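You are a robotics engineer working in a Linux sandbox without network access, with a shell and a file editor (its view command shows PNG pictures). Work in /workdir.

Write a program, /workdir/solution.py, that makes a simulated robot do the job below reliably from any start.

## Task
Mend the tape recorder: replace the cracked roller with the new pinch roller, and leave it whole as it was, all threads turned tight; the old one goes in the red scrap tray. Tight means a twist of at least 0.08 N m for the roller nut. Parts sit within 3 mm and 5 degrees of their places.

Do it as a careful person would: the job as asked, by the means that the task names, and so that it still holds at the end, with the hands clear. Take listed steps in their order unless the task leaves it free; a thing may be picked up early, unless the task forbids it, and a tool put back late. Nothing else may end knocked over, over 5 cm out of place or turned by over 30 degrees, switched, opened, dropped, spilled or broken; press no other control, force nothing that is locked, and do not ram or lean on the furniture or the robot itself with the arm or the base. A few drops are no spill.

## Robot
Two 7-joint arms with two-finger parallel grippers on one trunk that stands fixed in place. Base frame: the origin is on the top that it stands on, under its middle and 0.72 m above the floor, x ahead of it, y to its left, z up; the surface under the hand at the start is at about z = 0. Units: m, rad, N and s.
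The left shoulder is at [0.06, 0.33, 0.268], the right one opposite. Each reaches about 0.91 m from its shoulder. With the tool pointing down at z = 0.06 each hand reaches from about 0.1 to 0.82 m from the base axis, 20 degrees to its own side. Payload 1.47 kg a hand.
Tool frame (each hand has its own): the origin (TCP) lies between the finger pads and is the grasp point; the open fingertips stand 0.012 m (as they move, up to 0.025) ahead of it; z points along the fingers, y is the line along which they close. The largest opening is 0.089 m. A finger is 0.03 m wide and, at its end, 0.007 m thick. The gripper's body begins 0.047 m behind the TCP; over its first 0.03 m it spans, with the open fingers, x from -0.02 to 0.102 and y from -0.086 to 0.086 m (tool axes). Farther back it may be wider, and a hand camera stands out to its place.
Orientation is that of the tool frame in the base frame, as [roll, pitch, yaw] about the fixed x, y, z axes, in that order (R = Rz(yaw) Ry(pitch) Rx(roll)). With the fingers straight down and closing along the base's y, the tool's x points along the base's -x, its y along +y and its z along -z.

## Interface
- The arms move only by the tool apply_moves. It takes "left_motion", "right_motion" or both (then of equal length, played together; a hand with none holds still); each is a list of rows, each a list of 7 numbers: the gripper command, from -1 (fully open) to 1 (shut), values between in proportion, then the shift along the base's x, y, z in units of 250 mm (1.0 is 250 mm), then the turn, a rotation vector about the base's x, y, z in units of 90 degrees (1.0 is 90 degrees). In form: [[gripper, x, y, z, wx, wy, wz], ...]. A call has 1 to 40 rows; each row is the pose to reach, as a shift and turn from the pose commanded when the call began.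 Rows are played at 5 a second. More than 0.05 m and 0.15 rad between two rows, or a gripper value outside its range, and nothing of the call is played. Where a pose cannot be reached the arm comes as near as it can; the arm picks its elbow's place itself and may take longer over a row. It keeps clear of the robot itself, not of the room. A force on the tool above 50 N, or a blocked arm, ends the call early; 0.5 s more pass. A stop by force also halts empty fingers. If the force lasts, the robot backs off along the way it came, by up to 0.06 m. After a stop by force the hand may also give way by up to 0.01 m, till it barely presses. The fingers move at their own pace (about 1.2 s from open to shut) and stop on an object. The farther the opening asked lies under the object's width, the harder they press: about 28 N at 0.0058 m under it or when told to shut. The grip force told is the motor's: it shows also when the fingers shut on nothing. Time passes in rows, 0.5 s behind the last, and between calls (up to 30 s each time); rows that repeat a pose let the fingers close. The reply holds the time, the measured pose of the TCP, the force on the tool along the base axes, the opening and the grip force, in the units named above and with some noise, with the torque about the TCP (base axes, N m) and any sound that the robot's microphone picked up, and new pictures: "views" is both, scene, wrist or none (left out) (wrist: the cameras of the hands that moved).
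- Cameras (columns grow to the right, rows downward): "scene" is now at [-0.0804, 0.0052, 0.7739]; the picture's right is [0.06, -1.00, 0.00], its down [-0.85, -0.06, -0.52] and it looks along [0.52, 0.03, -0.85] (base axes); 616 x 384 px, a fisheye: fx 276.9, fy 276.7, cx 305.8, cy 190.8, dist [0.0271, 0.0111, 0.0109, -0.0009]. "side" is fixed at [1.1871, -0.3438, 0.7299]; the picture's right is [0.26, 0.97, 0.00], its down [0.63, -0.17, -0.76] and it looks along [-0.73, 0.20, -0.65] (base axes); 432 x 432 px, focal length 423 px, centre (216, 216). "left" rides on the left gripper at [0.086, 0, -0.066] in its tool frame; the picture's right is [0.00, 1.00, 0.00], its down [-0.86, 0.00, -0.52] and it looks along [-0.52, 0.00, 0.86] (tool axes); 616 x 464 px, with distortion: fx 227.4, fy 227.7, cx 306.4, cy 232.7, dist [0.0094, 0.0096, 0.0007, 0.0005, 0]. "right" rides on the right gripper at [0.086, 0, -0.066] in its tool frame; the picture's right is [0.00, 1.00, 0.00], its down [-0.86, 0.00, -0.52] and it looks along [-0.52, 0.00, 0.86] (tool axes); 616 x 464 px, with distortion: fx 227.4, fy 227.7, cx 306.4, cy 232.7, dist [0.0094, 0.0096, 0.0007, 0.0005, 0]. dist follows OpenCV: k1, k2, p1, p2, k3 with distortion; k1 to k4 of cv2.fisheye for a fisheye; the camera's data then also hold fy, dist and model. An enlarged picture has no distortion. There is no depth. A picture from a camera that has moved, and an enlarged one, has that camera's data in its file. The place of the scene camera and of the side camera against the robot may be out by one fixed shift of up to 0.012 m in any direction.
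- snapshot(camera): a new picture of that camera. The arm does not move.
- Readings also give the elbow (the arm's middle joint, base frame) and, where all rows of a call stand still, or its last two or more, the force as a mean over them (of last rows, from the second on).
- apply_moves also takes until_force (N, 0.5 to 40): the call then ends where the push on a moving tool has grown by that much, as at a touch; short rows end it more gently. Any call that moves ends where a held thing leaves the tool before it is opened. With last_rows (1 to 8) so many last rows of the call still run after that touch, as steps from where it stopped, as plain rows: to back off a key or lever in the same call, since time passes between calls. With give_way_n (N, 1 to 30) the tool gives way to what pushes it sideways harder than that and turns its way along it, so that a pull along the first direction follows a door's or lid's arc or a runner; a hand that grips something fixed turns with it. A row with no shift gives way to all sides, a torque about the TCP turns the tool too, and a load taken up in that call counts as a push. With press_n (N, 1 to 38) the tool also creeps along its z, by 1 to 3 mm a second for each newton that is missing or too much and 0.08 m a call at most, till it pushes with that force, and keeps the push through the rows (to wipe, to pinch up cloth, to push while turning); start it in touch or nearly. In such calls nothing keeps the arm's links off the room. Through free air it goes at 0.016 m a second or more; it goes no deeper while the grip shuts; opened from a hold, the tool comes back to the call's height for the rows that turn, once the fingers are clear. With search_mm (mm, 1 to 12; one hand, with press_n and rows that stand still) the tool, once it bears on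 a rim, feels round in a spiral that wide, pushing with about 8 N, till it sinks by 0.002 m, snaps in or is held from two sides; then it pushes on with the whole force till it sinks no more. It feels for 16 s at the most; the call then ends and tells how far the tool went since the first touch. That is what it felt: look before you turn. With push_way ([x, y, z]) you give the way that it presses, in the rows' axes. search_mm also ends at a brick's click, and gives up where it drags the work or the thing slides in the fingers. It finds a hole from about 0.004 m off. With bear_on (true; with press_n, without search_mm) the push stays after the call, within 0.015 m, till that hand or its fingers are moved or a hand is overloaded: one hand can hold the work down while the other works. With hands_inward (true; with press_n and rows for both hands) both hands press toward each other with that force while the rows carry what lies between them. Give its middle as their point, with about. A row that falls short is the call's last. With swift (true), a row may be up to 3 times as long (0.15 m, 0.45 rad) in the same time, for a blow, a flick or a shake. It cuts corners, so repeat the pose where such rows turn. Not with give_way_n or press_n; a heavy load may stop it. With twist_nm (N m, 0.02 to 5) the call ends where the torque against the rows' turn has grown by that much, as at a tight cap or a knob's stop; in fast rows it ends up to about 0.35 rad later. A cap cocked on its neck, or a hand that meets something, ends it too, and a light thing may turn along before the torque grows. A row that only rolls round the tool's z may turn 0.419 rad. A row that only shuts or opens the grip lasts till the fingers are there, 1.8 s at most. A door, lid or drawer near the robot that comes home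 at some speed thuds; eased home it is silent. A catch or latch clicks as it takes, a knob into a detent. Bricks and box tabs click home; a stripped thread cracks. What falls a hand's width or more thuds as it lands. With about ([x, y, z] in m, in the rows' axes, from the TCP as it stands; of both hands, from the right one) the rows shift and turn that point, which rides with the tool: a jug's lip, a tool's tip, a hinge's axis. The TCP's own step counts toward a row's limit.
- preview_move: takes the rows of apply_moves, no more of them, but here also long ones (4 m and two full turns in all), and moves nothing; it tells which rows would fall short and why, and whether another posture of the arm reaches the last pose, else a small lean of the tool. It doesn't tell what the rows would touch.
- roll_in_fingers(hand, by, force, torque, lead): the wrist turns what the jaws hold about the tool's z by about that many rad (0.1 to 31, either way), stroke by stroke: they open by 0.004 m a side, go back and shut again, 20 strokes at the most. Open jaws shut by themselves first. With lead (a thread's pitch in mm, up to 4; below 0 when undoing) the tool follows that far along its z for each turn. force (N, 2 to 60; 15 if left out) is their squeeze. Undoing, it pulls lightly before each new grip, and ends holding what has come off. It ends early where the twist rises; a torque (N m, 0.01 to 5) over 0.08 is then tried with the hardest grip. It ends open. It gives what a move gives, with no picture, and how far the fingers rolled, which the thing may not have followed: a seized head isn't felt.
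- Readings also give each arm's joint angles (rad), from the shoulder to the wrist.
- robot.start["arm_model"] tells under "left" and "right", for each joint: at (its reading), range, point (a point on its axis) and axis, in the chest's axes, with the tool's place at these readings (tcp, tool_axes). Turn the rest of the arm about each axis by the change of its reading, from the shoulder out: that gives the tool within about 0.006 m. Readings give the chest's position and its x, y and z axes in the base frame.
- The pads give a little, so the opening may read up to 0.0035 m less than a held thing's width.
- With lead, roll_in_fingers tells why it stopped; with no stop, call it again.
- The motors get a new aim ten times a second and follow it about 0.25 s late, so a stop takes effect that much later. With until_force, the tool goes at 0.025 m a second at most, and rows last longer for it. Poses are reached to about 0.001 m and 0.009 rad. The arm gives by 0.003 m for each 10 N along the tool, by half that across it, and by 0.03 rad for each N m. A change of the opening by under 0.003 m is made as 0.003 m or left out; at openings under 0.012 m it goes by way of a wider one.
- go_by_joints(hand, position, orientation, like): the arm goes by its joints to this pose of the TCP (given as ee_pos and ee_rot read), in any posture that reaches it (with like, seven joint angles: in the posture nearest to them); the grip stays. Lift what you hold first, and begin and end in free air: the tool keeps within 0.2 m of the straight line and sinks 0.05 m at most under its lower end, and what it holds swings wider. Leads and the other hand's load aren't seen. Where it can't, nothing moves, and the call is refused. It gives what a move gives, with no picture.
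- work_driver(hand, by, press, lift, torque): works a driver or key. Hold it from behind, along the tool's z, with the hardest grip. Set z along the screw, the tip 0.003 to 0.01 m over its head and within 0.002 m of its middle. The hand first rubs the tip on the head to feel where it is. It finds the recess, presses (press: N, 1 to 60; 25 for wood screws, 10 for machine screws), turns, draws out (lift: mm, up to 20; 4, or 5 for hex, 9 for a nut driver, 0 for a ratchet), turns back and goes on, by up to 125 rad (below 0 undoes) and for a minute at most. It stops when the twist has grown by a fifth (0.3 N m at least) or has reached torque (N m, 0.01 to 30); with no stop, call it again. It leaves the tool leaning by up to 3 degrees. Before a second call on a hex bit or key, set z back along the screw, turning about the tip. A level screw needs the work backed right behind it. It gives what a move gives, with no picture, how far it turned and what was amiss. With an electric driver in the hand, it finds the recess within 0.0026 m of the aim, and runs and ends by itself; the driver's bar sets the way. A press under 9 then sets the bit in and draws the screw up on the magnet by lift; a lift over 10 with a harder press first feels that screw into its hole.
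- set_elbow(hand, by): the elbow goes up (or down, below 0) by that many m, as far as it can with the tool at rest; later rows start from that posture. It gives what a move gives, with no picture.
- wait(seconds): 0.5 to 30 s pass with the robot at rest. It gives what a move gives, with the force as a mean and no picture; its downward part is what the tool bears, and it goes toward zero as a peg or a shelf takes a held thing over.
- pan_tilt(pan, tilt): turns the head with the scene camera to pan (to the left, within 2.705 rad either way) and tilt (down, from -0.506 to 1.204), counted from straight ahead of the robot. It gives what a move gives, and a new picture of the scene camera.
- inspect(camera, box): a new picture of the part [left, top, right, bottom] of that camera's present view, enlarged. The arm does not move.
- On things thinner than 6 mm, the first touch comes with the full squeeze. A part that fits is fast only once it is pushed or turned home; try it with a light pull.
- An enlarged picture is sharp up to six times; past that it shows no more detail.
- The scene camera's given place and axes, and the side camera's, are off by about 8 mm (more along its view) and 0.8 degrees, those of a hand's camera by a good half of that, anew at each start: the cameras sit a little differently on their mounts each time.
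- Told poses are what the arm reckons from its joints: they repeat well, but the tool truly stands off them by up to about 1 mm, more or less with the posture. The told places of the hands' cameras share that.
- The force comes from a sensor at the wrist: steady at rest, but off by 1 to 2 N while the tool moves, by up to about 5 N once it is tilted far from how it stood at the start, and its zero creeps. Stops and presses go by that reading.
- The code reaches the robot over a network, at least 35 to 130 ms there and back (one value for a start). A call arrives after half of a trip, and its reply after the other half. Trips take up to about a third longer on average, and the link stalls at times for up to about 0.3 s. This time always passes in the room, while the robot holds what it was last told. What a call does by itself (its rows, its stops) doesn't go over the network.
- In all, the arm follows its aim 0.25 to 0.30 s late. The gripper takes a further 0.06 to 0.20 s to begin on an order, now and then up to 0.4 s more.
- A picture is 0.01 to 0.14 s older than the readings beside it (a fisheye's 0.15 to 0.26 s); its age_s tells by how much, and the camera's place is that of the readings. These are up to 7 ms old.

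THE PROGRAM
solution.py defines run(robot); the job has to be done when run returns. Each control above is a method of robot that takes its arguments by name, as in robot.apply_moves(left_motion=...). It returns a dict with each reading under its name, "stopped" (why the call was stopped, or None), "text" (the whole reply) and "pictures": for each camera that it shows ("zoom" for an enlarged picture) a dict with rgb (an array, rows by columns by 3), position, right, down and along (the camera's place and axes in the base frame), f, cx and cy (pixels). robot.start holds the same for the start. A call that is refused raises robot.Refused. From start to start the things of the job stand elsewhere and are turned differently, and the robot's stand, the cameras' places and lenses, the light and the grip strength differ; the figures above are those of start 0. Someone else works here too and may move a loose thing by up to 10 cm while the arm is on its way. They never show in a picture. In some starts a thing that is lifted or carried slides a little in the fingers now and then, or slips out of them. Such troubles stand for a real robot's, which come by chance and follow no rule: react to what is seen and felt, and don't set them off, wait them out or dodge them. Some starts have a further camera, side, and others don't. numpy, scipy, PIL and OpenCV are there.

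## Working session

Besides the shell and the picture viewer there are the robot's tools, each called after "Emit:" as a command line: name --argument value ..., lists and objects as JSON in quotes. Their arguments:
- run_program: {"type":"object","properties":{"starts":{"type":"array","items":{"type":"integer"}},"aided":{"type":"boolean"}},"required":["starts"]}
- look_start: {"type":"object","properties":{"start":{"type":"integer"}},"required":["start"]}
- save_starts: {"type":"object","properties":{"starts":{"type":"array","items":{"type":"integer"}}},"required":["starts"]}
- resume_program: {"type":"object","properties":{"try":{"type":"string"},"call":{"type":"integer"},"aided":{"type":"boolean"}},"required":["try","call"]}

Start 0 reads:
time_s: 0.0
left_ee_pos: [0.382, 0.0866, 0.2994]
left_ee_rot: [3.141, 0.0, -3.142]
left_wrist_force: [0.0, 0.0, 0.0]
left_moment: [0.0, 0.0, 0.0]
left_finger_gap: 0.0888
left_grasp_force: 0.1
left_joint angles: [0.763, -0.257, -0.103, 2.101, -0.026, 1.295, -2.471]
left_elbow: [0.0459, 0.35, 0.5649]
right_ee_pos: [0.4664, -0.385, 0.2955]
right_ee_rot: [3.142, 0.0, -3.141]
right_wrist_force: [0.0, 0.0, 0.0]
right_moment: [0.0, 0.0, 0.0]
right_finger_gap: 0.0888
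right_grasp_force: 0.0
right_joint angles: [1.365, -0.777, -1.093, 2.04, -0.674, 1.536, -2.691]
right_elbow: [0.067, -0.5238, 0.494]
chest position: [0.0001, -0.0, 0.268]
chest axes: [[1.0, -0.0002, 0.0], [0.0002, 1.0, 0.0], [0.0, 0.0, 1.0]]
head pan, tilt: [0.065, 1.025]
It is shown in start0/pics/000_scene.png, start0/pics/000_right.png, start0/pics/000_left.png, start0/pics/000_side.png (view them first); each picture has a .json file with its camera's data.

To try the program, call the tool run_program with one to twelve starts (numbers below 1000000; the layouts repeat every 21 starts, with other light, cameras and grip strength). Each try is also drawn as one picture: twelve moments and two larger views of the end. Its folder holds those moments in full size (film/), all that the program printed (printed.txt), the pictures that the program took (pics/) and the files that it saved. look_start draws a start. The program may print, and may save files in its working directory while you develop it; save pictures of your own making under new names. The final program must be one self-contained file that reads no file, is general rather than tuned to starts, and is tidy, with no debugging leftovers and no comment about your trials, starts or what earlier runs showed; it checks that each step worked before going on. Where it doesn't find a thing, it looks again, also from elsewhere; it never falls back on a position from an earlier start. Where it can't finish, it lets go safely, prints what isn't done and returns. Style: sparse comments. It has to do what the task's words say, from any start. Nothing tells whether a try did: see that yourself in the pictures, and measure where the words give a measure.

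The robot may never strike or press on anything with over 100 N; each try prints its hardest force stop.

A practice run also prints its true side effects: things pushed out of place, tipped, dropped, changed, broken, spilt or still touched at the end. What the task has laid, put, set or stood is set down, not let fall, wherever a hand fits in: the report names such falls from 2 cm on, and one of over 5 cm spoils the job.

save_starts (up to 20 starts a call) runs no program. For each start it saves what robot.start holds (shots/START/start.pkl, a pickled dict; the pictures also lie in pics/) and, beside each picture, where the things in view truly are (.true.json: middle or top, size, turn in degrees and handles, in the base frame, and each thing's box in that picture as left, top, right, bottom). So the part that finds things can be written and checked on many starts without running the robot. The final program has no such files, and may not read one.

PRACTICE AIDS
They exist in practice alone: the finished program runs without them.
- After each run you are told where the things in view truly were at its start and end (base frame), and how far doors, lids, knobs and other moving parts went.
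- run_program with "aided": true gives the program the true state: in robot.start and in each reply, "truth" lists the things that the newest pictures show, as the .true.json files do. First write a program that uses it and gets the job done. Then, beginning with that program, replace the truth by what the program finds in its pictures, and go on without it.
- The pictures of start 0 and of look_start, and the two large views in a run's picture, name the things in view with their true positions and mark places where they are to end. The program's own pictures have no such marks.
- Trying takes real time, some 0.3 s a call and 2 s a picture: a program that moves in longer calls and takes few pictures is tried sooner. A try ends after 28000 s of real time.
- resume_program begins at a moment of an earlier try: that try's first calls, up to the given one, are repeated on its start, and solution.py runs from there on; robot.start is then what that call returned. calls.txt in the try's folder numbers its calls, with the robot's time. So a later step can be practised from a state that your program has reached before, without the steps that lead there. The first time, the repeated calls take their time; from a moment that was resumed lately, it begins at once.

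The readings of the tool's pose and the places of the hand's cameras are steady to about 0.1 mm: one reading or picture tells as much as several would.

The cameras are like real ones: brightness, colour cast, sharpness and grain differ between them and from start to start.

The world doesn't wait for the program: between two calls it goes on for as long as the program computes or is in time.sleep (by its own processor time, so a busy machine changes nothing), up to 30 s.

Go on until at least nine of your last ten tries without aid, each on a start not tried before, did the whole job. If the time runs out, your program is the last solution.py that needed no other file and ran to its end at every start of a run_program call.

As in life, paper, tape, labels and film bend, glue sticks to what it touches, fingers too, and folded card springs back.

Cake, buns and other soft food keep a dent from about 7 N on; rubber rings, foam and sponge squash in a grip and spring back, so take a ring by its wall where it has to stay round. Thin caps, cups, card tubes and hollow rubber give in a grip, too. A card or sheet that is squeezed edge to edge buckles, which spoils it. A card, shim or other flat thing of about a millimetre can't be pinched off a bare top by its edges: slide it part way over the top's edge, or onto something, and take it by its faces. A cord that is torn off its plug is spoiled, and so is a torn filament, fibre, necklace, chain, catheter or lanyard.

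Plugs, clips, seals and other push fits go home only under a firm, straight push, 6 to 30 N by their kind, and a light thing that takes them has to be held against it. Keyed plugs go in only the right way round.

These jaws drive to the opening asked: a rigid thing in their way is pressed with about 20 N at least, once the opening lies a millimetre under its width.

```bash
cd /workdir; ls -laR . | head -50; cat start0/pics/*.json; nproc; python3 -c "import cv2, scipy, numpy; print(cv2.__version__, scipy.__version__, numpy.__version__)"
```

```text
.:
total 16
drwxr-xr-x  4 agent agent 4096 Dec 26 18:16 .
drwxr-xr-x 22 root  root  4096 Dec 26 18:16 ..
drwxr-xr-x  2 agent agent 4096 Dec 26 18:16 pics
drwxr-xr-x  3 agent agent 4096 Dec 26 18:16 start0

./pics:
total 8
drwxr-xr-x 2 agent agent 4096 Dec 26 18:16 .
drwxr-xr-x 4 agent agent 4096 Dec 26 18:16 ..

./start0:
total 12
drwxr-xr-x 3 agent agent 4096 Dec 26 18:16 .
drwxr-xr-x 4 agent agent 4096 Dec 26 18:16 ..
drwxr-xr-x 2 agent agent 4096 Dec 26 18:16 pics

./start0/pics:
total 1588
drwxr-xr-x 2 agent agent   4096 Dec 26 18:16 .
drwxr-xr-x 3 agent agent   4096 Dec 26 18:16 ..
-rw-r--r-- 1 agent agent    273 Jan  1  1970 000_left.json
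-rw-r--r-- 1 agent agent 435247 Jan  1  1970 000_left.png
-rw-r--r-- 1 agent agent    271 Jan  1  1970 000_right.json
-rw-r--r-- 1 agent agent 420893 Jan  1  1970 000_right.png
-rw-r--r-- 1 agent agent    275 Jan  1  1970 000_scene.json
-rw-r--r-- 1 agent agent 372961 Jan  1  1970 000_scene.png
-rw-r--r-- 1 agent agent    197 Jan  1  1970 000_side.json
-rw-r--r-- 1 agent agent 360964 Jan  1  1970 000_side.png
{"position": [0.2954, 0.0871, 0.3651], "right": [0.0004, 1.0, -0.0023], "down": [0.8557, 0.0008, 0.5175], "along": [0.5174, -0.0022, -0.8557], "f": 227.4, "cx": 306.4, "cy": 232.7, "fy": 227.7, "dist": [0.0094, 0.0096, 0.0007, 0.0005, 0], "model": "radial", "age_s": 0.076}{"position": [0.3797, -0.3848, 0.362], "right": [-0.0, 1.0, -0.0022], "down": [0.8561, 0.0012, 0.5167], "along": [0.5167, -0.0019, -0.8561], "f": 227.4, "cx": 306.4, "cy": 232.7, "fy": 227.7, "dist": [0.0094, 0.0096, 0.0007, 0.0005, 0], "model": "radial", "age_s": 0.075}{"position": [-0.0804, 0.0052, 0.7739], "right": [0.0648, -0.9979, 0.0], "down": [-0.8527, -0.0553, -0.5195], "along": [0.5185, 0.0337, -0.8544], "f": 276.9, "cx": 305.8, "cy": 190.8, "fy": 276.7, "dist": [0.0271, 0.0111, 0.0109, -0.0009], "model": "fisheye", "age_s": 0.225}{"position": [1.1871, -0.3438, 0.7299], "right": [0.259, 0.9659, 0.0], "down": [0.6315, -0.1693, -0.7566], "along": [-0.7308, 0.1959, -0.6538], "f": 423.4, "cx": 216.0, "cy": 216.0, "age_s": 0.074}2
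4.12.0 1.16.1 2.3.5
```

View /workdir/start0/pics/000_scene.png

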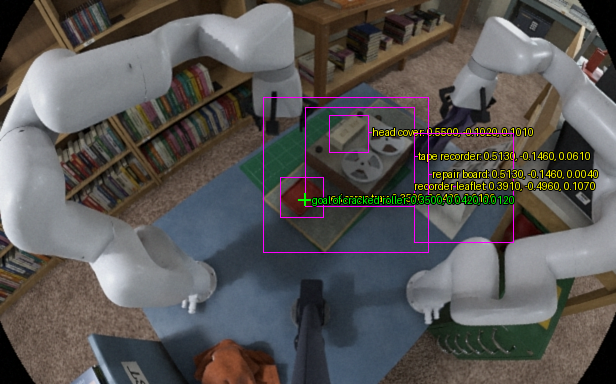

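View /workdir/start0/pics/000_right.png

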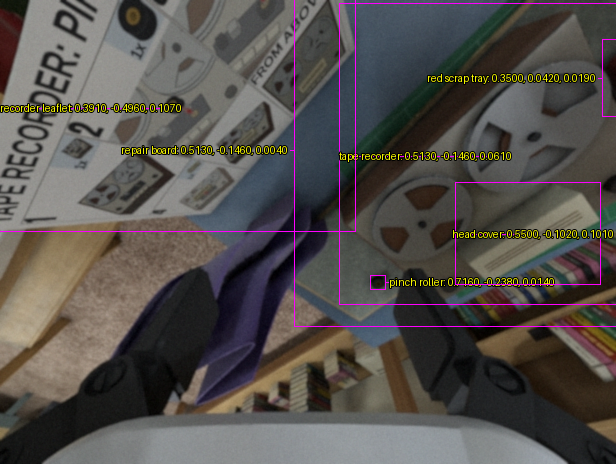

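View /workdir/start0/pics/000_left.png

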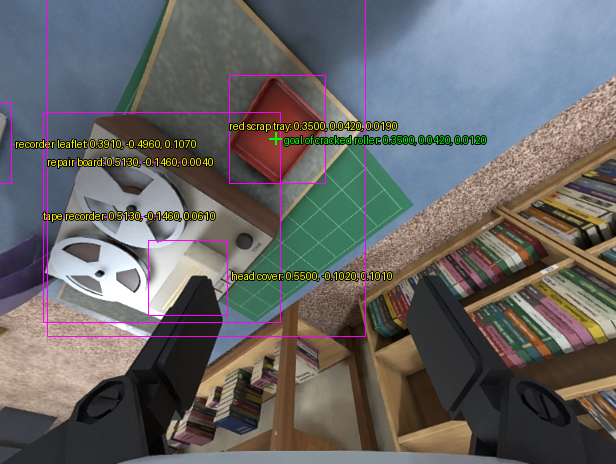

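View /workdir/start0/pics/000_side.png

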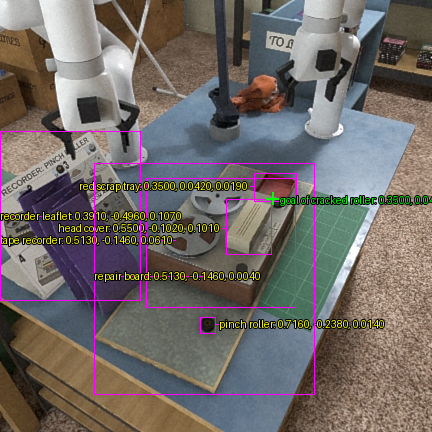

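Emit:
save_starts --starts '[0,1,2,3,4,5,6,7,8,9,10,11,12,13,14,15,16,17,18,19]'

```text
shots/0: start.pkl, pics/000_scene.true.json, pics/000_right.true.json, pics/000_left.true.json, pics/000_side.true.json
shots/1: start.pkl, pics/000_scene.true.json, pics/000_right.true.json, pics/000_left.true.json, pics/000_side.true.json
shots/2: start.pkl, pics/000_scene.true.json, pics/000_right.true.json, pics/000_left.true.json, pics/000_side.true.json
shots/3: start.pkl, pics/000_scene.true.json, pics/000_right.true.json, pics/000_left.true.json, pics/000_side.true.json
shots/4: start.pkl, pics/000_scene.true.json, pics/000_right.true.json, pics/000_left.true.json, pics/000_side.true.json
shots/5: start.pkl, pics/000_scene.true.json, pics/000_right.true.json, pics/000_left.true.json, pics/000_side.true.json
shots/6: start.pkl, pics/000_scene.true.json, pics/000_right.true.json, pics/000_left.true.json, pics/000_side.true.json
shots/7: start.pkl, pics/000_scene.true.json, pics/000_right.true.json, pics/000_left.true.json, pics/000_side.true.json
shots/8: start.pkl, pics/000_scene.true.json, pics/000_right.true.json, pics/000_left.true.json, pics/000_side.true.json
shots/9: start.pkl, pics/000_scene.true.json, pics/000_right.true.json, pics/000_left.true.json, pics/000_side.true.json
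shots/10: start.pkl, pics/000_scene.true.json, pics/000_right.true.json, pics/000_left.true.json, pics/000_side.true.json
shots/11: start.pkl, pics/000_scene.true.json, pics/000_right.true.json, pics/000_left.true.json, pics/000_side.true.json
shots/12: start.pkl, pics/000_scene.true.json, pics/000_right.true.json, pics/000_left.true.json, pics/000_side.true.json
shots/13: start.pkl, pics/000_scene.true.json, pics/000_right.true.json, pics/000_left.true.json, pics/000_side.true.json
shots/14: start.pkl, pics/000_scene.true.json, pics/000_right.true.json, pics/000_left.true.json, pics/000_side.true.json
shots/15: start.pkl, pics/000_scene.true.json, pics/000_right.true.json, pics/000_left.true.json, pics/000_side.true.json
shots/16: start.pkl, pics/000_scene.true.json, pics/000_right.true.json, pics/000_left.true.json, pics/000_side.true.json
shots/17: start.pkl, pics/000_scene.true.json, pics/000_right.true.json, pics/000_left.true.json, pics/000_side.true.json
shots/18: start.pkl, pics/000_scene.true.json, pics/000_right.true.json, pics/000_left.true.json, pics/000_side.true.json
shots/19: start.pkl, pics/000_scene.true.json, pics/000_right.true.json, pics/000_left.true.json, pics/000_side.true.json
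```

Emit:
save_starts --starts '[20,21,22,23,42]'

```text
shots/20: start.pkl, pics/000_scene.true.json, pics/000_right.true.json, pics/000_left.true.json, pics/000_side.true.json
shots/21: start.pkl, pics/000_scene.true.json, pics/000_right.true.json, pics/000_left.true.json, pics/000_side.true.json
shots/22: start.pkl, pics/000_scene.true.json, pics/000_right.true.json, pics/000_left.true.json, pics/000_side.true.json
shots/23: start.pkl, pics/000_scene.true.json, pics/000_right.true.json, pics/000_left.true.json, pics/000_side.true.json
shots/42: start.pkl, pics/000_scene.true.json, pics/000_right.true.json, pics/000_left.true.json, pics/000_side.true.json
```

```bash
cd /workdir; ls shots/0 shots/0/pics; for f in shots/0/pics/*.true.json; do echo $f; cat $f; echo; done; python3 -c "
import pickle
d=pickle.load(open('shots/0/start.pkl','rb'))
for k,v in d.items():
    if k=='pictures':
        for c,p in v.items(): print(c,{a:(b.shape if a=='rgb' else b) for a,b in p.items()})
    else: print(k,':',v)
"
```

```text
shots/0:
pics
start.pkl

shots/0/pics:
000_left.json
000_left.png
000_left.true.json
000_right.json
000_right.png
000_right.true.json
000_scene.json
000_scene.png
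000_scene.true.json
000_side.json
000_side.png
000_side.true.json
shots/0/pics/000_left.true.json
{"time_s": 0.0, "things": [{"name": "tape recorder", "centre": [0.513, -0.146, 0.061], "size": [0.29, 0.25, 0.106], "yaw": 140.0, "tilt": 0, "foot_top_z": [0.008, 0.114], "box": [43, 112, 280, 322]}, {"name": "pinch roller", "centre": [0.716, -0.238, 0.014], "size": [0.028, 0.028, 0.012], "yaw": 140.0, "tilt": 0, "foot_top_z": [0.008, 0.02]}, {"name": "head cover", "centre": [0.55, -0.102, 0.101], "size": [0.131, 0.053, 0.036], "yaw": 140.0, "tilt": 0, "foot_top_z": [0.083, 0.119], "box": [148, 240, 227, 315]}, {"name": "red scrap tray inside", "top": [0.35, 0.042, 0.012], "size": [0.1, 0.08], "yaw": 140.0}, {"name": "recorder leaflet", "centre": [0.391, -0.496, 0.107], "size": [0.32, 0.163, 0.213], "yaw": 134.0, "tilt": 0, "foot_top_z": [0.0, 0.213], "box": [-17, 102, 11, 183]}, {"name": "red scrap tray", "centre": [0.35, 0.042, 0.019], "size": [0.11, 0.09, 0.022], "yaw": 140.0, "tilt": 0, "foot_top_z": [0.008, 0.03], "box": [229, 75, 325, 183]}, {"name": "repair board", "centre": [0.513, -0.146, 0.004], "size": [0.66, 0.26, 0.008], "yaw": 140.0, "tilt": 0, "foot_top_z": [0.0, 0.008], "box": [47, -11, 365, 336]}]}
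shots/0/pics/000_right.true.json
{"time_s": 0.0, "things": [{"name": "tape recorder", "centre": [0.513, -0.146, 0.061], "size": [0.29, 0.25, 0.106], "yaw": 140.0, "tilt": 0, "foot_top_z": [0.008, 0.114], "box": [339, 3, 640, 304]}, {"name": "pinch roller", "centre": [0.716, -0.238, 0.014], "size": [0.028, 0.028, 0.012], "yaw": 140.0, "tilt": 0, "foot_top_z": [0.008, 0.02], "box": [370, 275, 385, 289]}, {"name": "head cover", "centre": [0.55, -0.102, 0.101], "size": [0.131, 0.053, 0.036], "yaw": 140.0, "tilt": 0, "foot_top_z": [0.083, 0.119], "box": [455, 182, 600, 284]}, {"name": "red scrap tray inside", "top": [0.35, 0.042, 0.012], "size": [0.1, 0.08], "yaw": 140.0}, {"name": "recorder leaflet", "centre": [0.391, -0.496, 0.107], "size": [0.32, 0.163, 0.213], "yaw": 134.0, "tilt": 0, "foot_top_z": [0.0, 0.213], "box": [-29, -19, 355, 231]}, {"name": "red scrap tray", "centre": [0.35, 0.042, 0.019], "size": [0.11, 0.09, 0.022], "yaw": 140.0, "tilt": 0, "foot_top_z": [0.008, 0.03], "box": [602, 39, 636, 116]}, {"name": "repair board", "centre": [0.513, -0.146, 0.004], "size": [0.66, 0.26, 0.008], "yaw": 140.0, "tilt": 0, "foot_top_z": [0.0, 0.008], "box": [294, -20, 644, 326]}]}
shots/0/pics/000_scene.true.json
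{"time_s": 0.0, "things": [{"name": "tape recorder", "centre": [0.513, -0.146, 0.061], "size": [0.29, 0.25, 0.106], "yaw": 140.0, "tilt": 0, "foot_top_z": [0.008, 0.114], "box": [305, 107, 414, 206]}, {"name": "pinch roller", "centre": [0.716, -0.238, 0.014], "size": [0.028, 0.028, 0.012], "yaw": 140.0, "tilt": 0, "foot_top_z": [0.008, 0.02]}, {"name": "head cover", "centre": [0.55, -0.102, 0.101], "size": [0.131, 0.053, 0.036], "yaw": 140.0, "tilt": 0, "foot_top_z": [0.083, 0.119], "box": [329, 115, 368, 152]}, {"name": "red scrap tray inside", "top": [0.35, 0.042, 0.012], "size": [0.1, 0.08], "yaw": 140.0}, {"name": "recorder leaflet", "centre": [0.391, -0.496, 0.107], "size": [0.32, 0.163, 0.213], "yaw": 134.0, "tilt": 0, "foot_top_z": [0.0, 0.213], "box": [414, 133, 513, 242]}, {"name": "red scrap tray", "centre": [0.35, 0.042, 0.019], "size": [0.11, 0.09, 0.022], "yaw": 140.0, "tilt": 0, "foot_top_z": [0.008, 0.03], "box": [280, 177, 323, 217]}, {"name": "repair board", "centre": [0.513, -0.146, 0.004], "size": [0.66, 0.26, 0.008], "yaw": 140.0, "tilt": 0, "foot_top_z": [0.0, 0.008], "box": [263, 97, 428, 252]}]}
shots/0/pics/000_side.true.json
{"time_s": 0.0, "things": [{"name": "tape recorder", "centre": [0.513, -0.146, 0.061], "size": [0.29, 0.25, 0.106], "yaw": 140.0, "tilt": 0, "foot_top_z": [0.008, 0.114], "box": [146, 178, 295, 307]}, {"name": "pinch roller", "centre": [0.716, -0.238, 0.014], "size": [0.028, 0.028, 0.012], "yaw": 140.0, "tilt": 0, "foot_top_z": [0.008, 0.02], "box": [200, 317, 215, 333]}, {"name": "head cover", "centre": [0.55, -0.102, 0.101], "size": [0.131, 0.053, 0.036], "yaw": 140.0, "tilt": 0, "foot_top_z": [0.083, 0.119], "box": [226, 199, 271, 254]}, {"name": "red scrap tray inside", "top": [0.35, 0.042, 0.012], "size": [0.1, 0.08], "yaw":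 140.0}, {"name": "recorder leaflet", "centre": [0.391, -0.496, 0.107], "size": [0.32, 0.163, 0.213], "yaw": 134.0, "tilt": 0, "foot_top_z": [0.0, 0.213], "box": [0, 131, 140, 300]}, {"name": "red scrap tray", "centre": [0.35, 0.042, 0.019], "size": [0.11, 0.09, 0.022], "yaw": 140.0, "tilt": 0, "foot_top_z": [0.008, 0.03], "box": [254, 173, 296, 201]}, {"name": "repair board", "centre": [0.513, -0.146, 0.004], "size": [0.66, 0.26, 0.008], "yaw": 140.0, "tilt": 0, "foot_top_z": [0.0, 0.008], "box": [94, 163, 314, 394]}]}
stopped : None
text : time_s: 0.0
left_ee_pos: [0.382, 0.0866, 0.2994]
left_ee_rot: [3.141, 0.0, -3.142]
left_wrist_force: [0.0, 0.0, 0.0]
left_moment: [0.0, 0.0, 0.0]
left_finger_gap: 0.0888
left_grasp_force: 0.1
left_joint angles: [0.763, -0.257, -0.103, 2.101, -0.026, 1.295, -2.471]
left_elbow: [0.0459, 0.35, 0.5649]
right_ee_pos: [0.4664, -0.385, 0.2955]
right_ee_rot: [3.142, 0.0, -3.141]
right_wrist_force: [0.0, 0.0, 0.0]
right_moment: [0.0, 0.0, 0.0]
right_finger_gap: 0.0888
right_grasp_force: 0.0
right_joint angles: [1.365, -0.777, -1.093, 2.04, -0.674, 1.536, -2.691]
right_elbow: [0.067, -0.5238, 0.494]
chest position: [0.0001, -0.0, 0.268]
chest axes: [[1.0, -0.0002, 0.0], [0.0002, 1.0, 0.0], [0.0, 0.0, 1.0]]
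head pan, tilt: [0.065, 1.025]
time_s : 0.0
left_ee_pos : [0.382, 0.0866, 0.2994]
left_ee_rot : [3.141, 0.0, -3.142]
left_wrist_force : [0.0, 0.0, 0.0]
left_moment : [0.0, 0.0, 0.0]
left_finger_gap : 0.0888
left_grasp_force : 0.1
left_joint angles : [0.763, -0.257, -0.103, 2.101, -0.026, 1.295, -2.471]
left_elbow : [0.0459, 0.35, 0.5649]
right_ee_pos : [0.4664, -0.385, 0.2955]
right_ee_rot : [3.142, 0.0, -3.141]
right_wrist_force : [0.0, 0.0, 0.0]
right_moment : [0.0, 0.0, 0.0]
right_finger_gap : 0.0888
right_grasp_force : 0.0
right_joint angles : [1.365, -0.777, -1.093, 2.04, -0.674, 1.536, -2.691]
right_elbow : [0.067, -0.5238, 0.494]
chest position : [0.0001, -0.0, 0.268]
chest axes : [[1.0, -0.0002, 0.0], [0.0002, 1.0, 0.0], [0.0, 0.0, 1.0]]
head pan, tilt : [0.065, 1.025]
scene {'position': array([-0.0804,  0.0052,  0.7739]), 'right': array([ 0.0648, -0.9979,  0.    ]), 'down': array([-0.8527, -0.0553, -0.5195]), 'along': array([ 0.5185,  0.0337, -0.8544]), 'f': 276.9, 'cx': 305.8, 'cy': 190.8, 'fy': 276.7, 'dist': array([ 0.0271,  0.0111,  0.0109, -0.0009]), 'model': 'fisheye', 'age_s': 0.225, 'rgb': (384, 616, 3)}
right {'position': array([ 0.3797, -0.3848,  0.362 ]), 'right': array([-0.    ,  1.    , -0.0022]), 'down': array([0.8561, 0.0012, 0.5167]), 'along': array([ 0.5167, -0.0019, -0.8561]), 'f': 227.4, 'cx': 306.4, 'cy': 232.7, 'fy': 227.7, 'dist': array([0.0094, 0.0096, 0.0007, 0.0005, 0.    ]), 'model': 'radial', 'age_s': 0.075, 'rgb': (464, 616, 3)}
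left {'position': array([0.2954, 0.0871, 0.3651]), 'right': array([ 4.0e-04,  1.0e+00, -2.3e-03]), 'down': array([8.557e-01, 8.000e-04, 5.175e-01]), 'along': array([ 0.5174, -0.0022, -0.8557]), 'f': 227.4, 'cx': 306.4, 'cy': 232.7, 'fy': 227.7, 'dist': array([0.0094, 0.0096, 0.0007, 0.0005, 0.    ]), 'model': 'radial', 'age_s': 0.076, 'rgb': (464, 616, 3)}
side {'position': array([ 1.1871, -0.3438,  0.7299]), 'right': array([0.259 , 0.9659, 0.    ]), 'down': array([ 0.6315, -0.1693, -0.7566]), 'along': array([-0.7308,  0.1959, -0.6538]), 'f': 423.4, 'cx': 216.0, 'cy': 216.0, 'age_s': 0.074, 'rgb': (432, 432, 3)}
arm_model : {'left': {'at': [0.76306, -0.25691, -0.10297, 2.1019, -0.02688, 1.29503, -2.47086], 'range': [[-3.05433, 3.05433], [-2.02458, 2.05949], [-3.05433, 3.05433], [-0.05236, 3.15905], [-3.05433, 3.05433], [-1.65806, 3.10669], [-3.05433, 3.05433]], 'point': [[0.06, 0.33, 0.0], [0.06, 0.33, 0.0], [0.0062, 0.3815, 0.2834], [0.0464, 0.3504, 0.2967], [0.3224, 0.1341, 0.2781], [0.3224, 0.1341, 0.2781], [0.382, 0.0868, 0.1812]], 'axis': [[0.0, 0.0, -1.0], [0.6911, 0.7228, 0.0], [0.1837, -0.1756, -0.9672], [0.6156, 0.7876, -0.0261], [-0.7538, 0.5982, 0.2719], [0.6216, 0.7834, -0.0002], [-0.0002, 0.0004, 1.0]], 'slides': [False, False, False, False, False, False, False], 'tcp': [0.382, 0.0868, 0.0314], 'tool_axes': [[-1.0, 0.0, -0.0002], [0.0, 1.0, -0.0004], [0.0002, -0.0004, -1.0]]}, 'right': {'at': [1.36415, -0.77737, -1.0931, 2.04081, -0.67317, 1.53624, -2.69217], 'range': [[-3.05433, 3.05433], [-2.02458, 2.05949], [-3.05433, 3.05433], [-0.05236, 3.15905], [-3.05433, 3.05433], [-1.65806, 3.10669], [-3.05433, 3.05433]], 'point': [[0.06, -0.33, 0.0], [0.06, -0.33, 0.0], [0.0178, -0.5311, 0.2089], [0.067, -0.5239, 0.2258], [0.3982, -0.4177, 0.2742], [0.3982, -0.4177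, 0.2742], [0.4666, -0.3847, 0.1772]], 'axis': [[0.0, 0.0, 1.0], [-0.9787, 0.2052, 0.0], [-0.1439, -0.6865, 0.7127], [-0.32, 0.7138, 0.6229], [0.9, 0.4344, -0.0354], [-0.4346, 0.9006, -0.0002], [-0.0006, -0.0005, -1.0]], 'slides': [False, False, False, False, False, False, False], 'tcp': [0.4665, -0.3848, 0.0274], 'tool_axes': [[-1.0, -0.0002, 0.0006], [-0.0002, 1.0, -0.0005], [-0.0006, -0.0005, -1.0]]}}
```

```bash
cd /workdir; cat > /tmp/tab.py <<'E'
import json,pickle,glob,os
for s in sorted(int(x) for x in os.listdir('shots')):
    t=json.load(open(f'shots/{s}/pics/000_scene.true.json'))['things']
    d=pickle.load(open(f'shots/{s}/start.pkl','rb'))
    print('---',s,list(d['pictures']), d['left_ee_pos'], d['right_ee_pos'], d['head pan, tilt'], d['chest position'])
    for x in t:
        print('   ',x['name'],x.get('centre',x.get('top')),x['size'],x['yaw'], 'box' in x)
E
python3 /tmp/tab.py
```

```text
--- 0 ['scene', 'right', 'left', 'side'] [0.382, 0.0866, 0.2994] [0.4664, -0.385, 0.2955] [0.065, 1.025] [0.0001, -0.0, 0.268]
    tape recorder [0.513, -0.146, 0.061] [0.29, 0.25, 0.106] 140.0 True
    pinch roller [0.716, -0.238, 0.014] [0.028, 0.028, 0.012] 140.0 False
    head cover [0.55, -0.102, 0.101] [0.131, 0.053, 0.036] 140.0 True
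    red scrap tray inside [0.35, 0.042, 0.012] [0.1, 0.08] 140.0 False
    recorder leaflet [0.391, -0.496, 0.107] [0.32, 0.163, 0.213] 134.0 True
    red scrap tray [0.35, 0.042, 0.019] [0.11, 0.09, 0.022] 140.0 True
    repair board [0.513, -0.146, 0.004] [0.66, 0.26, 0.008] 140.0 True
--- 1 ['scene', 'right', 'left', 'side'] [0.3858, 0.305, 0.3051] [0.3884, -0.0522, 0.3383] [0.66, 1.201] [-0.0002, 0.0002, 0.268]
    tape recorder [0.466, 0.133, 0.061] [0.29, 0.25, 0.106] 174.0 True
    pinch roller [0.686, 0.172, 0.014] [0.028, 0.028, 0.012] 174.0 False
    head cover [0.472, 0.191, 0.101] [0.131, 0.053, 0.036] 174.0 True
    red scrap tray inside [0.226, 0.197, 0.012] [0.1, 0.08] 174.0 False
    red scrap tray [0.226, 0.197, 0.019] [0.11, 0.09, 0.022] 174.0 True
    repair board [0.466, 0.133, 0.004] [0.66, 0.26, 0.008] 174.0 True
    recorder leaflet [0.579, -0.248, 0.107] [0.32, 0.163, 0.213] 163.0 True
--- 2 ['scene', 'right', 'left', 'side'] [0.4624, 0.3687, 0.3014] [0.3763, -0.1074, 0.3844] [-0.414, 1.201] [0.0002, -0.0, 0.268]
    tape recorder [0.514, 0.065, 0.061] [0.29, 0.25, 0.106] -176.0 True
    pinch roller [0.725, 0.139, 0.014] [0.028, 0.028, 0.012] -176.0 False
    head cover [0.511, 0.123, 0.101] [0.131, 0.053, 0.036] -176.0 True
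    red scrap tray inside [0.267, 0.088, 0.012] [0.1, 0.08] -176.0 False
    repair board [0.514, 0.065, 0.004] [0.66, 0.26, 0.008] -176.0 True
    red scrap tray [0.267, 0.088, 0.019] [0.11, 0.09, 0.022] -176.0 True
    recorder leaflet [0.658, -0.232, 0.107] [0.32, 0.163, 0.213] 180.0 True
--- 3 ['scene', 'right', 'left', 'side'] [0.3922, 0.2458, 0.3097] [0.374, -0.1158, 0.3846] [0.278, 0.689] [-0.0, 0.0001, 0.2679]
    tape recorder [0.476, 0.01, 0.061] [0.29, 0.25, 0.106] 168.0 True
    pinch roller [0.699, 0.024, 0.014] [0.028, 0.028, 0.012] 168.0 False
    head cover [0.488, 0.067, 0.101] [0.131, 0.053, 0.036] 168.0 True
    red scrap tray inside [0.245, 0.1, 0.012] [0.1, 0.08] 168.0 False
    red scrap tray [0.245, 0.1, 0.019] [0.11, 0.09, 0.022] 168.0 True
    repair board [0.476, 0.01, 0.004] [0.66, 0.26, 0.008] 168.0 True
--- 4 ['scene', 'right', 'left', 'side'] [0.36, 0.1539, 0.3391] [0.3657, -0.1392, 0.3606] [-0.166, 1.068] [-0.0003, -0.0, 0.2679]
    tape recorder [0.517, 0.001, 0.061] [0.29, 0.25, 0.106] -174.0 True
    pinch roller [0.725, 0.082, 0.014] [0.028, 0.028, 0.012] -174.0 False
    head cover [0.511, 0.059, 0.101] [0.131, 0.053, 0.036] -174.0 True
    red scrap tray inside [0.269, 0.017, 0.012] [0.1, 0.08] -174.0 False
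    red scrap tray [0.269, 0.017, 0.019] [0.11, 0.09, 0.022] -174.0 True
    repair board [0.517, 0.001, 0.004] [0.66, 0.26, 0.008] -174.0 True
    recorder leaflet [0.653, -0.301, 0.107] [0.32, 0.163, 0.213] -178.0 True
--- 5 ['scene', 'right', 'left', 'side'] [0.3896, 0.0417, 0.3098] [0.3691, -0.2793, 0.3501] [0.0, 1.063] [0.0, 0.0002, 0.2681]
    tape recorder [0.432, -0.169, 0.061] [0.29, 0.25, 0.106] 151.0 True
    pinch roller [0.649, -0.223, 0.014] [0.028, 0.028, 0.012] 151.0 False
    head cover [0.46, -0.119, 0.101] [0.131, 0.053, 0.036] 151.0 True
    red scrap tray inside [0.238, -0.014, 0.012] [0.1, 0.08] 151.0 False
    red scrap tray [0.238, -0.014, 0.019] [0.11, 0.09, 0.022] 151.0 True
    repair board [0.432, -0.169, 0.004] [0.66, 0.26, 0.008] 151.0 True
    recorder leaflet [0.27, -0.559, 0.107] [0.32, 0.163, 0.213] 142.0 True
--- 6 ['scene', 'right', 'left', 'side'] [0.3889, 0.2506, 0.3273] [0.4621, -0.0304, 0.3848] [0.243, 0.84] [0.0001, -0.0, 0.268]
    tape recorder [0.451, 0.066, 0.061] [0.29, 0.25, 0.106] 169.0 True
    pinch roller [0.674, 0.084, 0.014] [0.028, 0.028, 0.012] 169.0 False
    head cover [0.463, 0.123, 0.101] [0.131, 0.053, 0.036] 169.0 True
    red scrap tray inside [0.219, 0.153, 0.012] [0.1, 0.08] 169.0 False
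    red scrap tray [0.219, 0.153, 0.019] [0.11, 0.09, 0.022] 169.0 True
    repair board [0.451, 0.066, 0.004] [0.66, 0.26, 0.008] 169.0 True
    recorder leaflet [0.668, -0.236, 0.107] [0.32, 0.163, 0.213] -175.0 True
--- 7 ['scene', 'right', 'left', 'side'] [0.3459, 0.1836, 0.3556] [0.3619, -0.1496, 0.3763] [-0.461, 1.201] [0.0001, 0.0001, 0.2681]
    tape recorder [0.412, -0.008, 0.061] [0.29, 0.25, 0.106] 168.0 True
    pinch roller [0.635, 0.006, 0.014] [0.028, 0.028, 0.012] 168.0 True
    head cover [0.424, 0.048, 0.101] [0.131, 0.053, 0.036] 168.0 True
    red scrap tray inside [0.181, 0.081, 0.012] [0.1, 0.08] 168.0 False
    red scrap tray [0.181, 0.081, 0.019] [0.11, 0.09, 0.022] 168.0 True
    repair board [0.412, -0.008, 0.004] [0.66, 0.26, 0.008] 168.0 True
--- 8 ['scene', 'right', 'left', 'side'] [0.383, 0.083, 0.3391] [0.3353, -0.32, 0.3547] [-0.499, 0.932] [-0.0001, -0.0002, 0.268]
    tape recorder [0.413, -0.157, 0.061] [0.29, 0.25, 0.106] 141.0 True
    pinch roller [0.618, -0.245, 0.014] [0.028, 0.028, 0.012] 141.0 True
    head cover [0.449, -0.112, 0.101] [0.131, 0.053, 0.036] 141.0 True
    red scrap tray inside [0.247, 0.028, 0.012] [0.1, 0.08] 141.0 False
    recorder leaflet [0.304, -0.49, 0.107] [0.32, 0.163, 0.213] 118.0 True
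    red scrap tray [0.247, 0.028, 0.019] [0.11, 0.09, 0.022] 141.0 True
    repair board [0.413, -0.157, 0.004] [0.66, 0.26, 0.008] 141.0 True
--- 9 ['scene', 'right', 'left', 'side'] [0.3417, 0.3122, 0.3876] [0.4619, -0.0321, 0.3835] [-0.017, 1.04] [-0.0001, 0.0001, 0.2679]
    tape recorder [0.506, 0.083, 0.061] [0.29, 0.25, 0.106] 156.0 True
    pinch roller [0.728, 0.052, 0.014] [0.028, 0.028, 0.012] 156.0 False
    head cover [0.53, 0.136, 0.101] [0.131, 0.053, 0.036] 156.0 True
    red scrap tray inside [0.298, 0.218, 0.012] [0.1, 0.08] 156.0 False
    red scrap tray [0.298, 0.218, 0.019] [0.11, 0.09, 0.022] 156.0 True
    repair board [0.506, 0.083, 0.004] [0.66, 0.26, 0.008] 156.0 True
--- 10 ['scene', 'right', 'left', 'side'] [0.3158, 0.2318, 0.3962] [0.3896, -0.0438, 0.3314] [0.117, 1.012] [0.0001, 0.0, 0.2681]
    tape recorder [0.465, 0.051, 0.061] [0.29, 0.25, 0.106] -178.0 True
    pinch roller [0.679, 0.117, 0.014] [0.028, 0.028, 0.012] -178.0 False
    head cover [0.464, 0.109, 0.101] [0.131, 0.053, 0.036] -178.0 True
    red scrap tray inside [0.219, 0.084, 0.012] [0.1, 0.08] -178.0 False
    repair board [0.465, 0.051, 0.004] [0.66, 0.26, 0.008] -178.0 True
    red scrap tray [0.219, 0.084, 0.019] [0.11, 0.09, 0.022] -178.0 True
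    recorder leaflet [0.68, -0.238, 0.107] [0.32, 0.163, 0.213] -174.0 True
--- 11 ['scene', 'right', 'left', 'side'] [0.3933, 0.2441, 0.314] [0.3655, -0.1407, 0.3413] [-0.274, 0.908] [-0.0001, -0.0001, 0.268]
    tape recorder [0.379, 0.05, 0.061] [0.29, 0.25, 0.106] 47.0 True
    pinch roller [0.277, -0.149, 0.014] [0.028, 0.028, 0.012] 47.0 True
    head cover [0.422, 0.011, 0.101] [0.131, 0.053, 0.036] 47.0 True
    red scrap tray inside [0.574, 0.203, 0.012] [0.1, 0.08] 47.0 False
    red scrap tray [0.574, 0.203, 0.019] [0.11, 0.09, 0.022] 47.0 True
    repair board [0.379, 0.05, 0.004] [0.66, 0.26, 0.008] 47.0 True
--- 12 ['scene', 'right', 'left', 'side'] [0.381, 0.0885, 0.4026] [0.3495, -0.1755, 0.3656] [0.393, 0.768] [-0.0002, 0.0, 0.2678]
    tape recorder [0.553, -0.116, 0.061] [0.29, 0.25, 0.106] 130.0 True
    pinch roller [0.738, -0.241, 0.014] [0.028, 0.028, 0.012] 130.0 False
    head cover [0.597, -0.078, 0.101] [0.131, 0.053, 0.036] 130.0 True
    red scrap tray inside [0.424, 0.097, 0.012] [0.1, 0.08] 130.0 False
    red scrap tray [0.424, 0.097, 0.019] [0.11, 0.09, 0.022] 130.0 True
    repair board [0.553, -0.116, 0.004] [0.66, 0.26, 0.008] 130.0 True
    recorder leaflet [0.355, -0.505, 0.107] [0.32, 0.163, 0.213] 120.0 True
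--- 13 ['scene', 'right', 'left', 'side'] [0.3348, 0.2035, 0.3863] [0.3816, -0.0888, 0.3601] [0.429, 1.155] [0.0, -0.0001, 0.268]
    tape recorder [0.507, 0.002, 0.061] [0.29, 0.25, 0.106] 170.0 True
    pinch roller [0.729, 0.025, 0.014] [0.028, 0.028, 0.012] 170.0 False
    head cover [0.517, 0.059, 0.101] [0.131, 0.053, 0.036] 170.0 True
    red scrap tray inside [0.272, 0.083, 0.012] [0.1, 0.08] 170.0 False
    repair board [0.507, 0.002, 0.004] [0.66, 0.26, 0.008] 170.0 True
    red scrap tray [0.272, 0.083, 0.019] [0.11, 0.09, 0.022] 170.0 True
--- 14 ['scene', 'right', 'left', 'side'] [0.3536, 0.1683, 0.3215] [0.4277, -0.1772, 0.3039] [-0.162, 1.114] [-0.0001, -0.0001, 0.2679]
    tape recorder [0.513, -0.018, 0.061] [0.29, 0.25, 0.106] -172.0 True
    pinch roller [0.717, 0.072, 0.014] [0.028, 0.028, 0.012] -172.0 False
    head cover [0.504, 0.04, 0.101] [0.131, 0.053, 0.036] -172.0 True
    red scrap tray inside [0.264, -0.013, 0.012] [0.1, 0.08] -172.0 False
    repair board [0.513, -0.018, 0.004] [0.66, 0.26, 0.008] -172.0 True
    red scrap tray [0.264, -0.013, 0.019] [0.11, 0.09, 0.022] -172.0 True
    recorder leaflet [0.735, -0.305, 0.107] [0.32, 0.163, 0.213] 178.0 True
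--- 15 ['scene', 'right', 'left', 'side'] [0.3654, 0.2845, 0.3236] [0.3189, -0.0293, 0.3919] [-0.023, 1.056] [-0.0001, -0.0001, 0.268]
    tape recorder [0.444, 0.104, 0.061] [0.29, 0.25, 0.106] -174.0 True
    pinch roller [0.652, 0.185, 0.014] [0.028, 0.028, 0.012] -174.0 False
    head cover [0.438, 0.162, 0.101] [0.131, 0.053, 0.036] -174.0 True
    red scrap tray inside [0.196, 0.119, 0.012] [0.1, 0.08] -174.0 False
    repair board [0.444, 0.104, 0.004] [0.66, 0.26, 0.008] -174.0 True
    red scrap tray [0.196, 0.119, 0.019] [0.11, 0.09, 0.022] -174.0 True
--- 16 ['scene', 'right', 'left', 'side'] [0.3401, 0.3142, 0.373] [0.4624, -0.0133, 0.3555] [0.522, 0.845] [-0.0, -0.0002, 0.268]
    tape recorder [0.442, 0.135, 0.061] [0.29, 0.25, 0.106] -178.0 True
    pinch roller [0.654, 0.204, 0.014] [0.028, 0.028, 0.012] -178.0 False
    head cover [0.44, 0.193, 0.101] [0.131, 0.053, 0.036] -178.0 True
    red scrap tray inside [0.196, 0.165, 0.012] [0.1, 0.08] -178.0 False
    repair board [0.442, 0.135, 0.004] [0.66, 0.26, 0.008] -178.0 True
    red scrap tray [0.196, 0.165, 0.019] [0.11, 0.09, 0.022] -178.0 True
    recorder leaflet [0.699, -0.23, 0.107] [0.32, 0.163, 0.213] -155.0 True
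--- 17 ['scene', 'right', 'left', 'side'] [0.3, 0.2508, 0.4034] [0.319, -0.0307, 0.3678] [-0.194, 0.728] [0.0001, 0.0001, 0.268]
    tape recorder [0.492, 0.084, 0.061] [0.29, 0.25, 0.106] 165.0 True
    pinch roller [0.715, 0.085, 0.014] [0.028, 0.028, 0.012] 165.0 False
    head cover [0.507, 0.14, 0.101] [0.131, 0.053, 0.036] 165.0 True
    red scrap tray inside [0.266, 0.187, 0.012] [0.1, 0.08] 165.0 False
    red scrap tray [0.266, 0.187, 0.019] [0.11, 0.09, 0.022] 165.0 True
    repair board [0.492, 0.084, 0.004] [0.66, 0.26, 0.008] 165.0 True
--- 18 ['scene', 'right', 'left', 'side'] [0.3841, 0.0781, 0.337] [0.3297, -0.2109, 0.3789] [-0.559, 1.1] [-0.0002, 0.0, 0.2681]
    tape recorder [0.408, -0.148, 0.061] [0.29, 0.25, 0.106] 140.0 True
    pinch roller [0.611, -0.242, 0.014] [0.028, 0.028, 0.012] 140.0 True
    head cover [0.446, -0.104, 0.101] [0.131, 0.053, 0.036] 140.0 True
    red scrap tray inside [0.248, 0.041, 0.012] [0.1, 0.08] 140.0 False
    red scrap tray [0.248, 0.041, 0.019] [0.11, 0.09, 0.022] 140.0 True
    repair board [0.408, -0.148, 0.004] [0.66, 0.26, 0.008] 140.0 True
    recorder leaflet [0.295, -0.461, 0.107] [0.32, 0.163, 0.213] 119.0 True
--- 19 ['scene', 'right', 'left', 'side'] [0.3765, 0.415, 0.3794] [0.4625, 0.0057, 0.3321] [-0.325, 1.201] [0.0, 0.0001, 0.2682]
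    tape recorder [0.485, 0.128, 0.061] [0.29, 0.25, 0.106] 175.0 True
    pinch roller [0.704, 0.171, 0.014] [0.028, 0.028, 0.012] 175.0 False
    head cover [0.489, 0.186, 0.101] [0.131, 0.053, 0.036] 175.0 True
    red scrap tray inside [0.244, 0.187, 0.012] [0.1, 0.08] 175.0 False
    repair board [0.485, 0.128, 0.004] [0.66, 0.26, 0.008] 175.0 True
    red scrap tray [0.244, 0.187, 0.019] [0.11, 0.09, 0.022] 175.0 True
    recorder leaflet [0.694, -0.26, 0.107] [0.32, 0.163, 0.213] 160.0 True
--- 20 ['scene', 'right', 'left', 'side'] [0.3454, 0.308, 0.3424] [0.3189, -0.0309, 0.3741] [0.047, 0.904] [-0.0001, -0.0, 0.2681]
    tape recorder [0.471, 0.08, 0.061] [0.29, 0.25, 0.106] 171.0 True
    pinch roller [0.693, 0.107, 0.014] [0.028, 0.028, 0.012] 171.0 False
    head cover [0.48, 0.138, 0.101] [0.131, 0.053, 0.036] 171.0 True
    red scrap tray inside [0.235, 0.157, 0.012] [0.1, 0.08] 171.0 False
    red scrap tray [0.235, 0.157, 0.019] [0.11, 0.09, 0.022] 171.0 True
    repair board [0.471, 0.08, 0.004] [0.66, 0.26, 0.008] 171.0 True
--- 21 ['scene', 'right', 'left', 'side'] [0.374, 0.1147, 0.3435] [0.3723, -0.275, 0.3238] [0.297, 1.087] [0.0001, -0.0, 0.268]
    tape recorder [0.513, -0.146, 0.061] [0.29, 0.25, 0.106] 140.0 True
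    pinch roller [0.716, -0.238, 0.014] [0.028, 0.028, 0.012] 140.0 False
    head cover [0.55, -0.102, 0.101] [0.131, 0.053, 0.036] 140.0 True
    red scrap tray inside [0.35, 0.042, 0.012] [0.1, 0.08] 140.0 False
    recorder leaflet [0.391, -0.496, 0.107] [0.32, 0.163, 0.213] 134.0 True
    red scrap tray [0.35, 0.042, 0.019] [0.11, 0.09, 0.022] 140.0 True
    repair board [0.513, -0.146, 0.004] [0.66, 0.26, 0.008] 140.0 True
--- 22 ['scene', 'right', 'left', 'side'] [0.3341, 0.3195, 0.3703] [0.3901, -0.0303, 0.3102] [0.344, 0.677] [0.0002, -0.0, 0.2681]
    tape recorder [0.466, 0.133, 0.061] [0.29, 0.25, 0.106] 174.0 True
    pinch roller [0.686, 0.172, 0.014] [0.028, 0.028, 0.012] 174.0 False
    head cover [0.472, 0.191, 0.101] [0.131, 0.053, 0.036] 174.0 True
    red scrap tray inside [0.226, 0.197, 0.012] [0.1, 0.08] 174.0 False
    repair board [0.466, 0.133, 0.004] [0.66, 0.26, 0.008] 174.0 True
    recorder leaflet [0.579, -0.248, 0.107] [0.32, 0.163, 0.213] 163.0 True
    red scrap tray [0.226, 0.197, 0.019] [0.11, 0.09, 0.022] 174.0 True
--- 23 ['scene', 'right', 'left', 'side'] [0.342, 0.1908, 0.4019] [0.3876, -0.0571, 0.3318] [0.131, 0.677] [0.0, -0.0002, 0.2681]
    tape recorder [0.514, 0.065, 0.061] [0.29, 0.25, 0.106] -176.0 True
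    pinch roller [0.725, 0.14, 0.014] [0.028, 0.028, 0.012] -176.0 False
    head cover [0.511, 0.123, 0.101] [0.131, 0.053, 0.036] -176.0 True
    red scrap tray inside [0.267, 0.088, 0.012] [0.1, 0.08] -176.0 False
    red scrap tray [0.267, 0.088, 0.019] [0.11, 0.09, 0.022] -176.0 True
    repair board [0.514, 0.065, 0.004] [0.66, 0.26, 0.008] -176.0 True
    recorder leaflet [0.658, -0.232, 0.107] [0.32, 0.163, 0.213] 180.0 True
--- 42 ['scene', 'right', 'left', 'side'] [0.3162, 0.0506, 0.3847] [0.3047, -0.2455, 0.3937] [-0.286, 0.922] [-0.0, -0.0, 0.2678]
    tape recorder [0.513, -0.146, 0.061] [0.29, 0.25, 0.106] 140.0 True
    pinch roller [0.716, -0.238, 0.014] [0.028, 0.028, 0.012] 140.0 False
    head cover [0.55, -0.102, 0.101] [0.131, 0.053, 0.036] 140.0 True
    red scrap tray inside [0.35, 0.042, 0.012] [0.1, 0.08] 140.0 False
    red scrap tray [0.35, 0.042, 0.019] [0.11, 0.09, 0.022] 140.0 True
    recorder leaflet [0.391, -0.496, 0.107] [0.32, 0.163, 0.213] 134.0 True
```

```bash
cd /workdir; mkdir -p /tmp/v; python3 -c "
import cv2,numpy as np
for k,rng in enumerate([range(0,12),range(12,24)]):
    ims=[cv2.imread(f'shots/{s}/pics/000_scene.png') for s in rng]
    for s,i in zip(rng,ims): cv2.putText(i,str(s),(10,30),0,1,(0,255,255),2)
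    cv2.imwrite(f'/tmp/v/sc{k}.png',np.vstack([np.hstack(ims[i*3:i*3+3]) for i in range(4)]))
"
```

```text
(no output)
```

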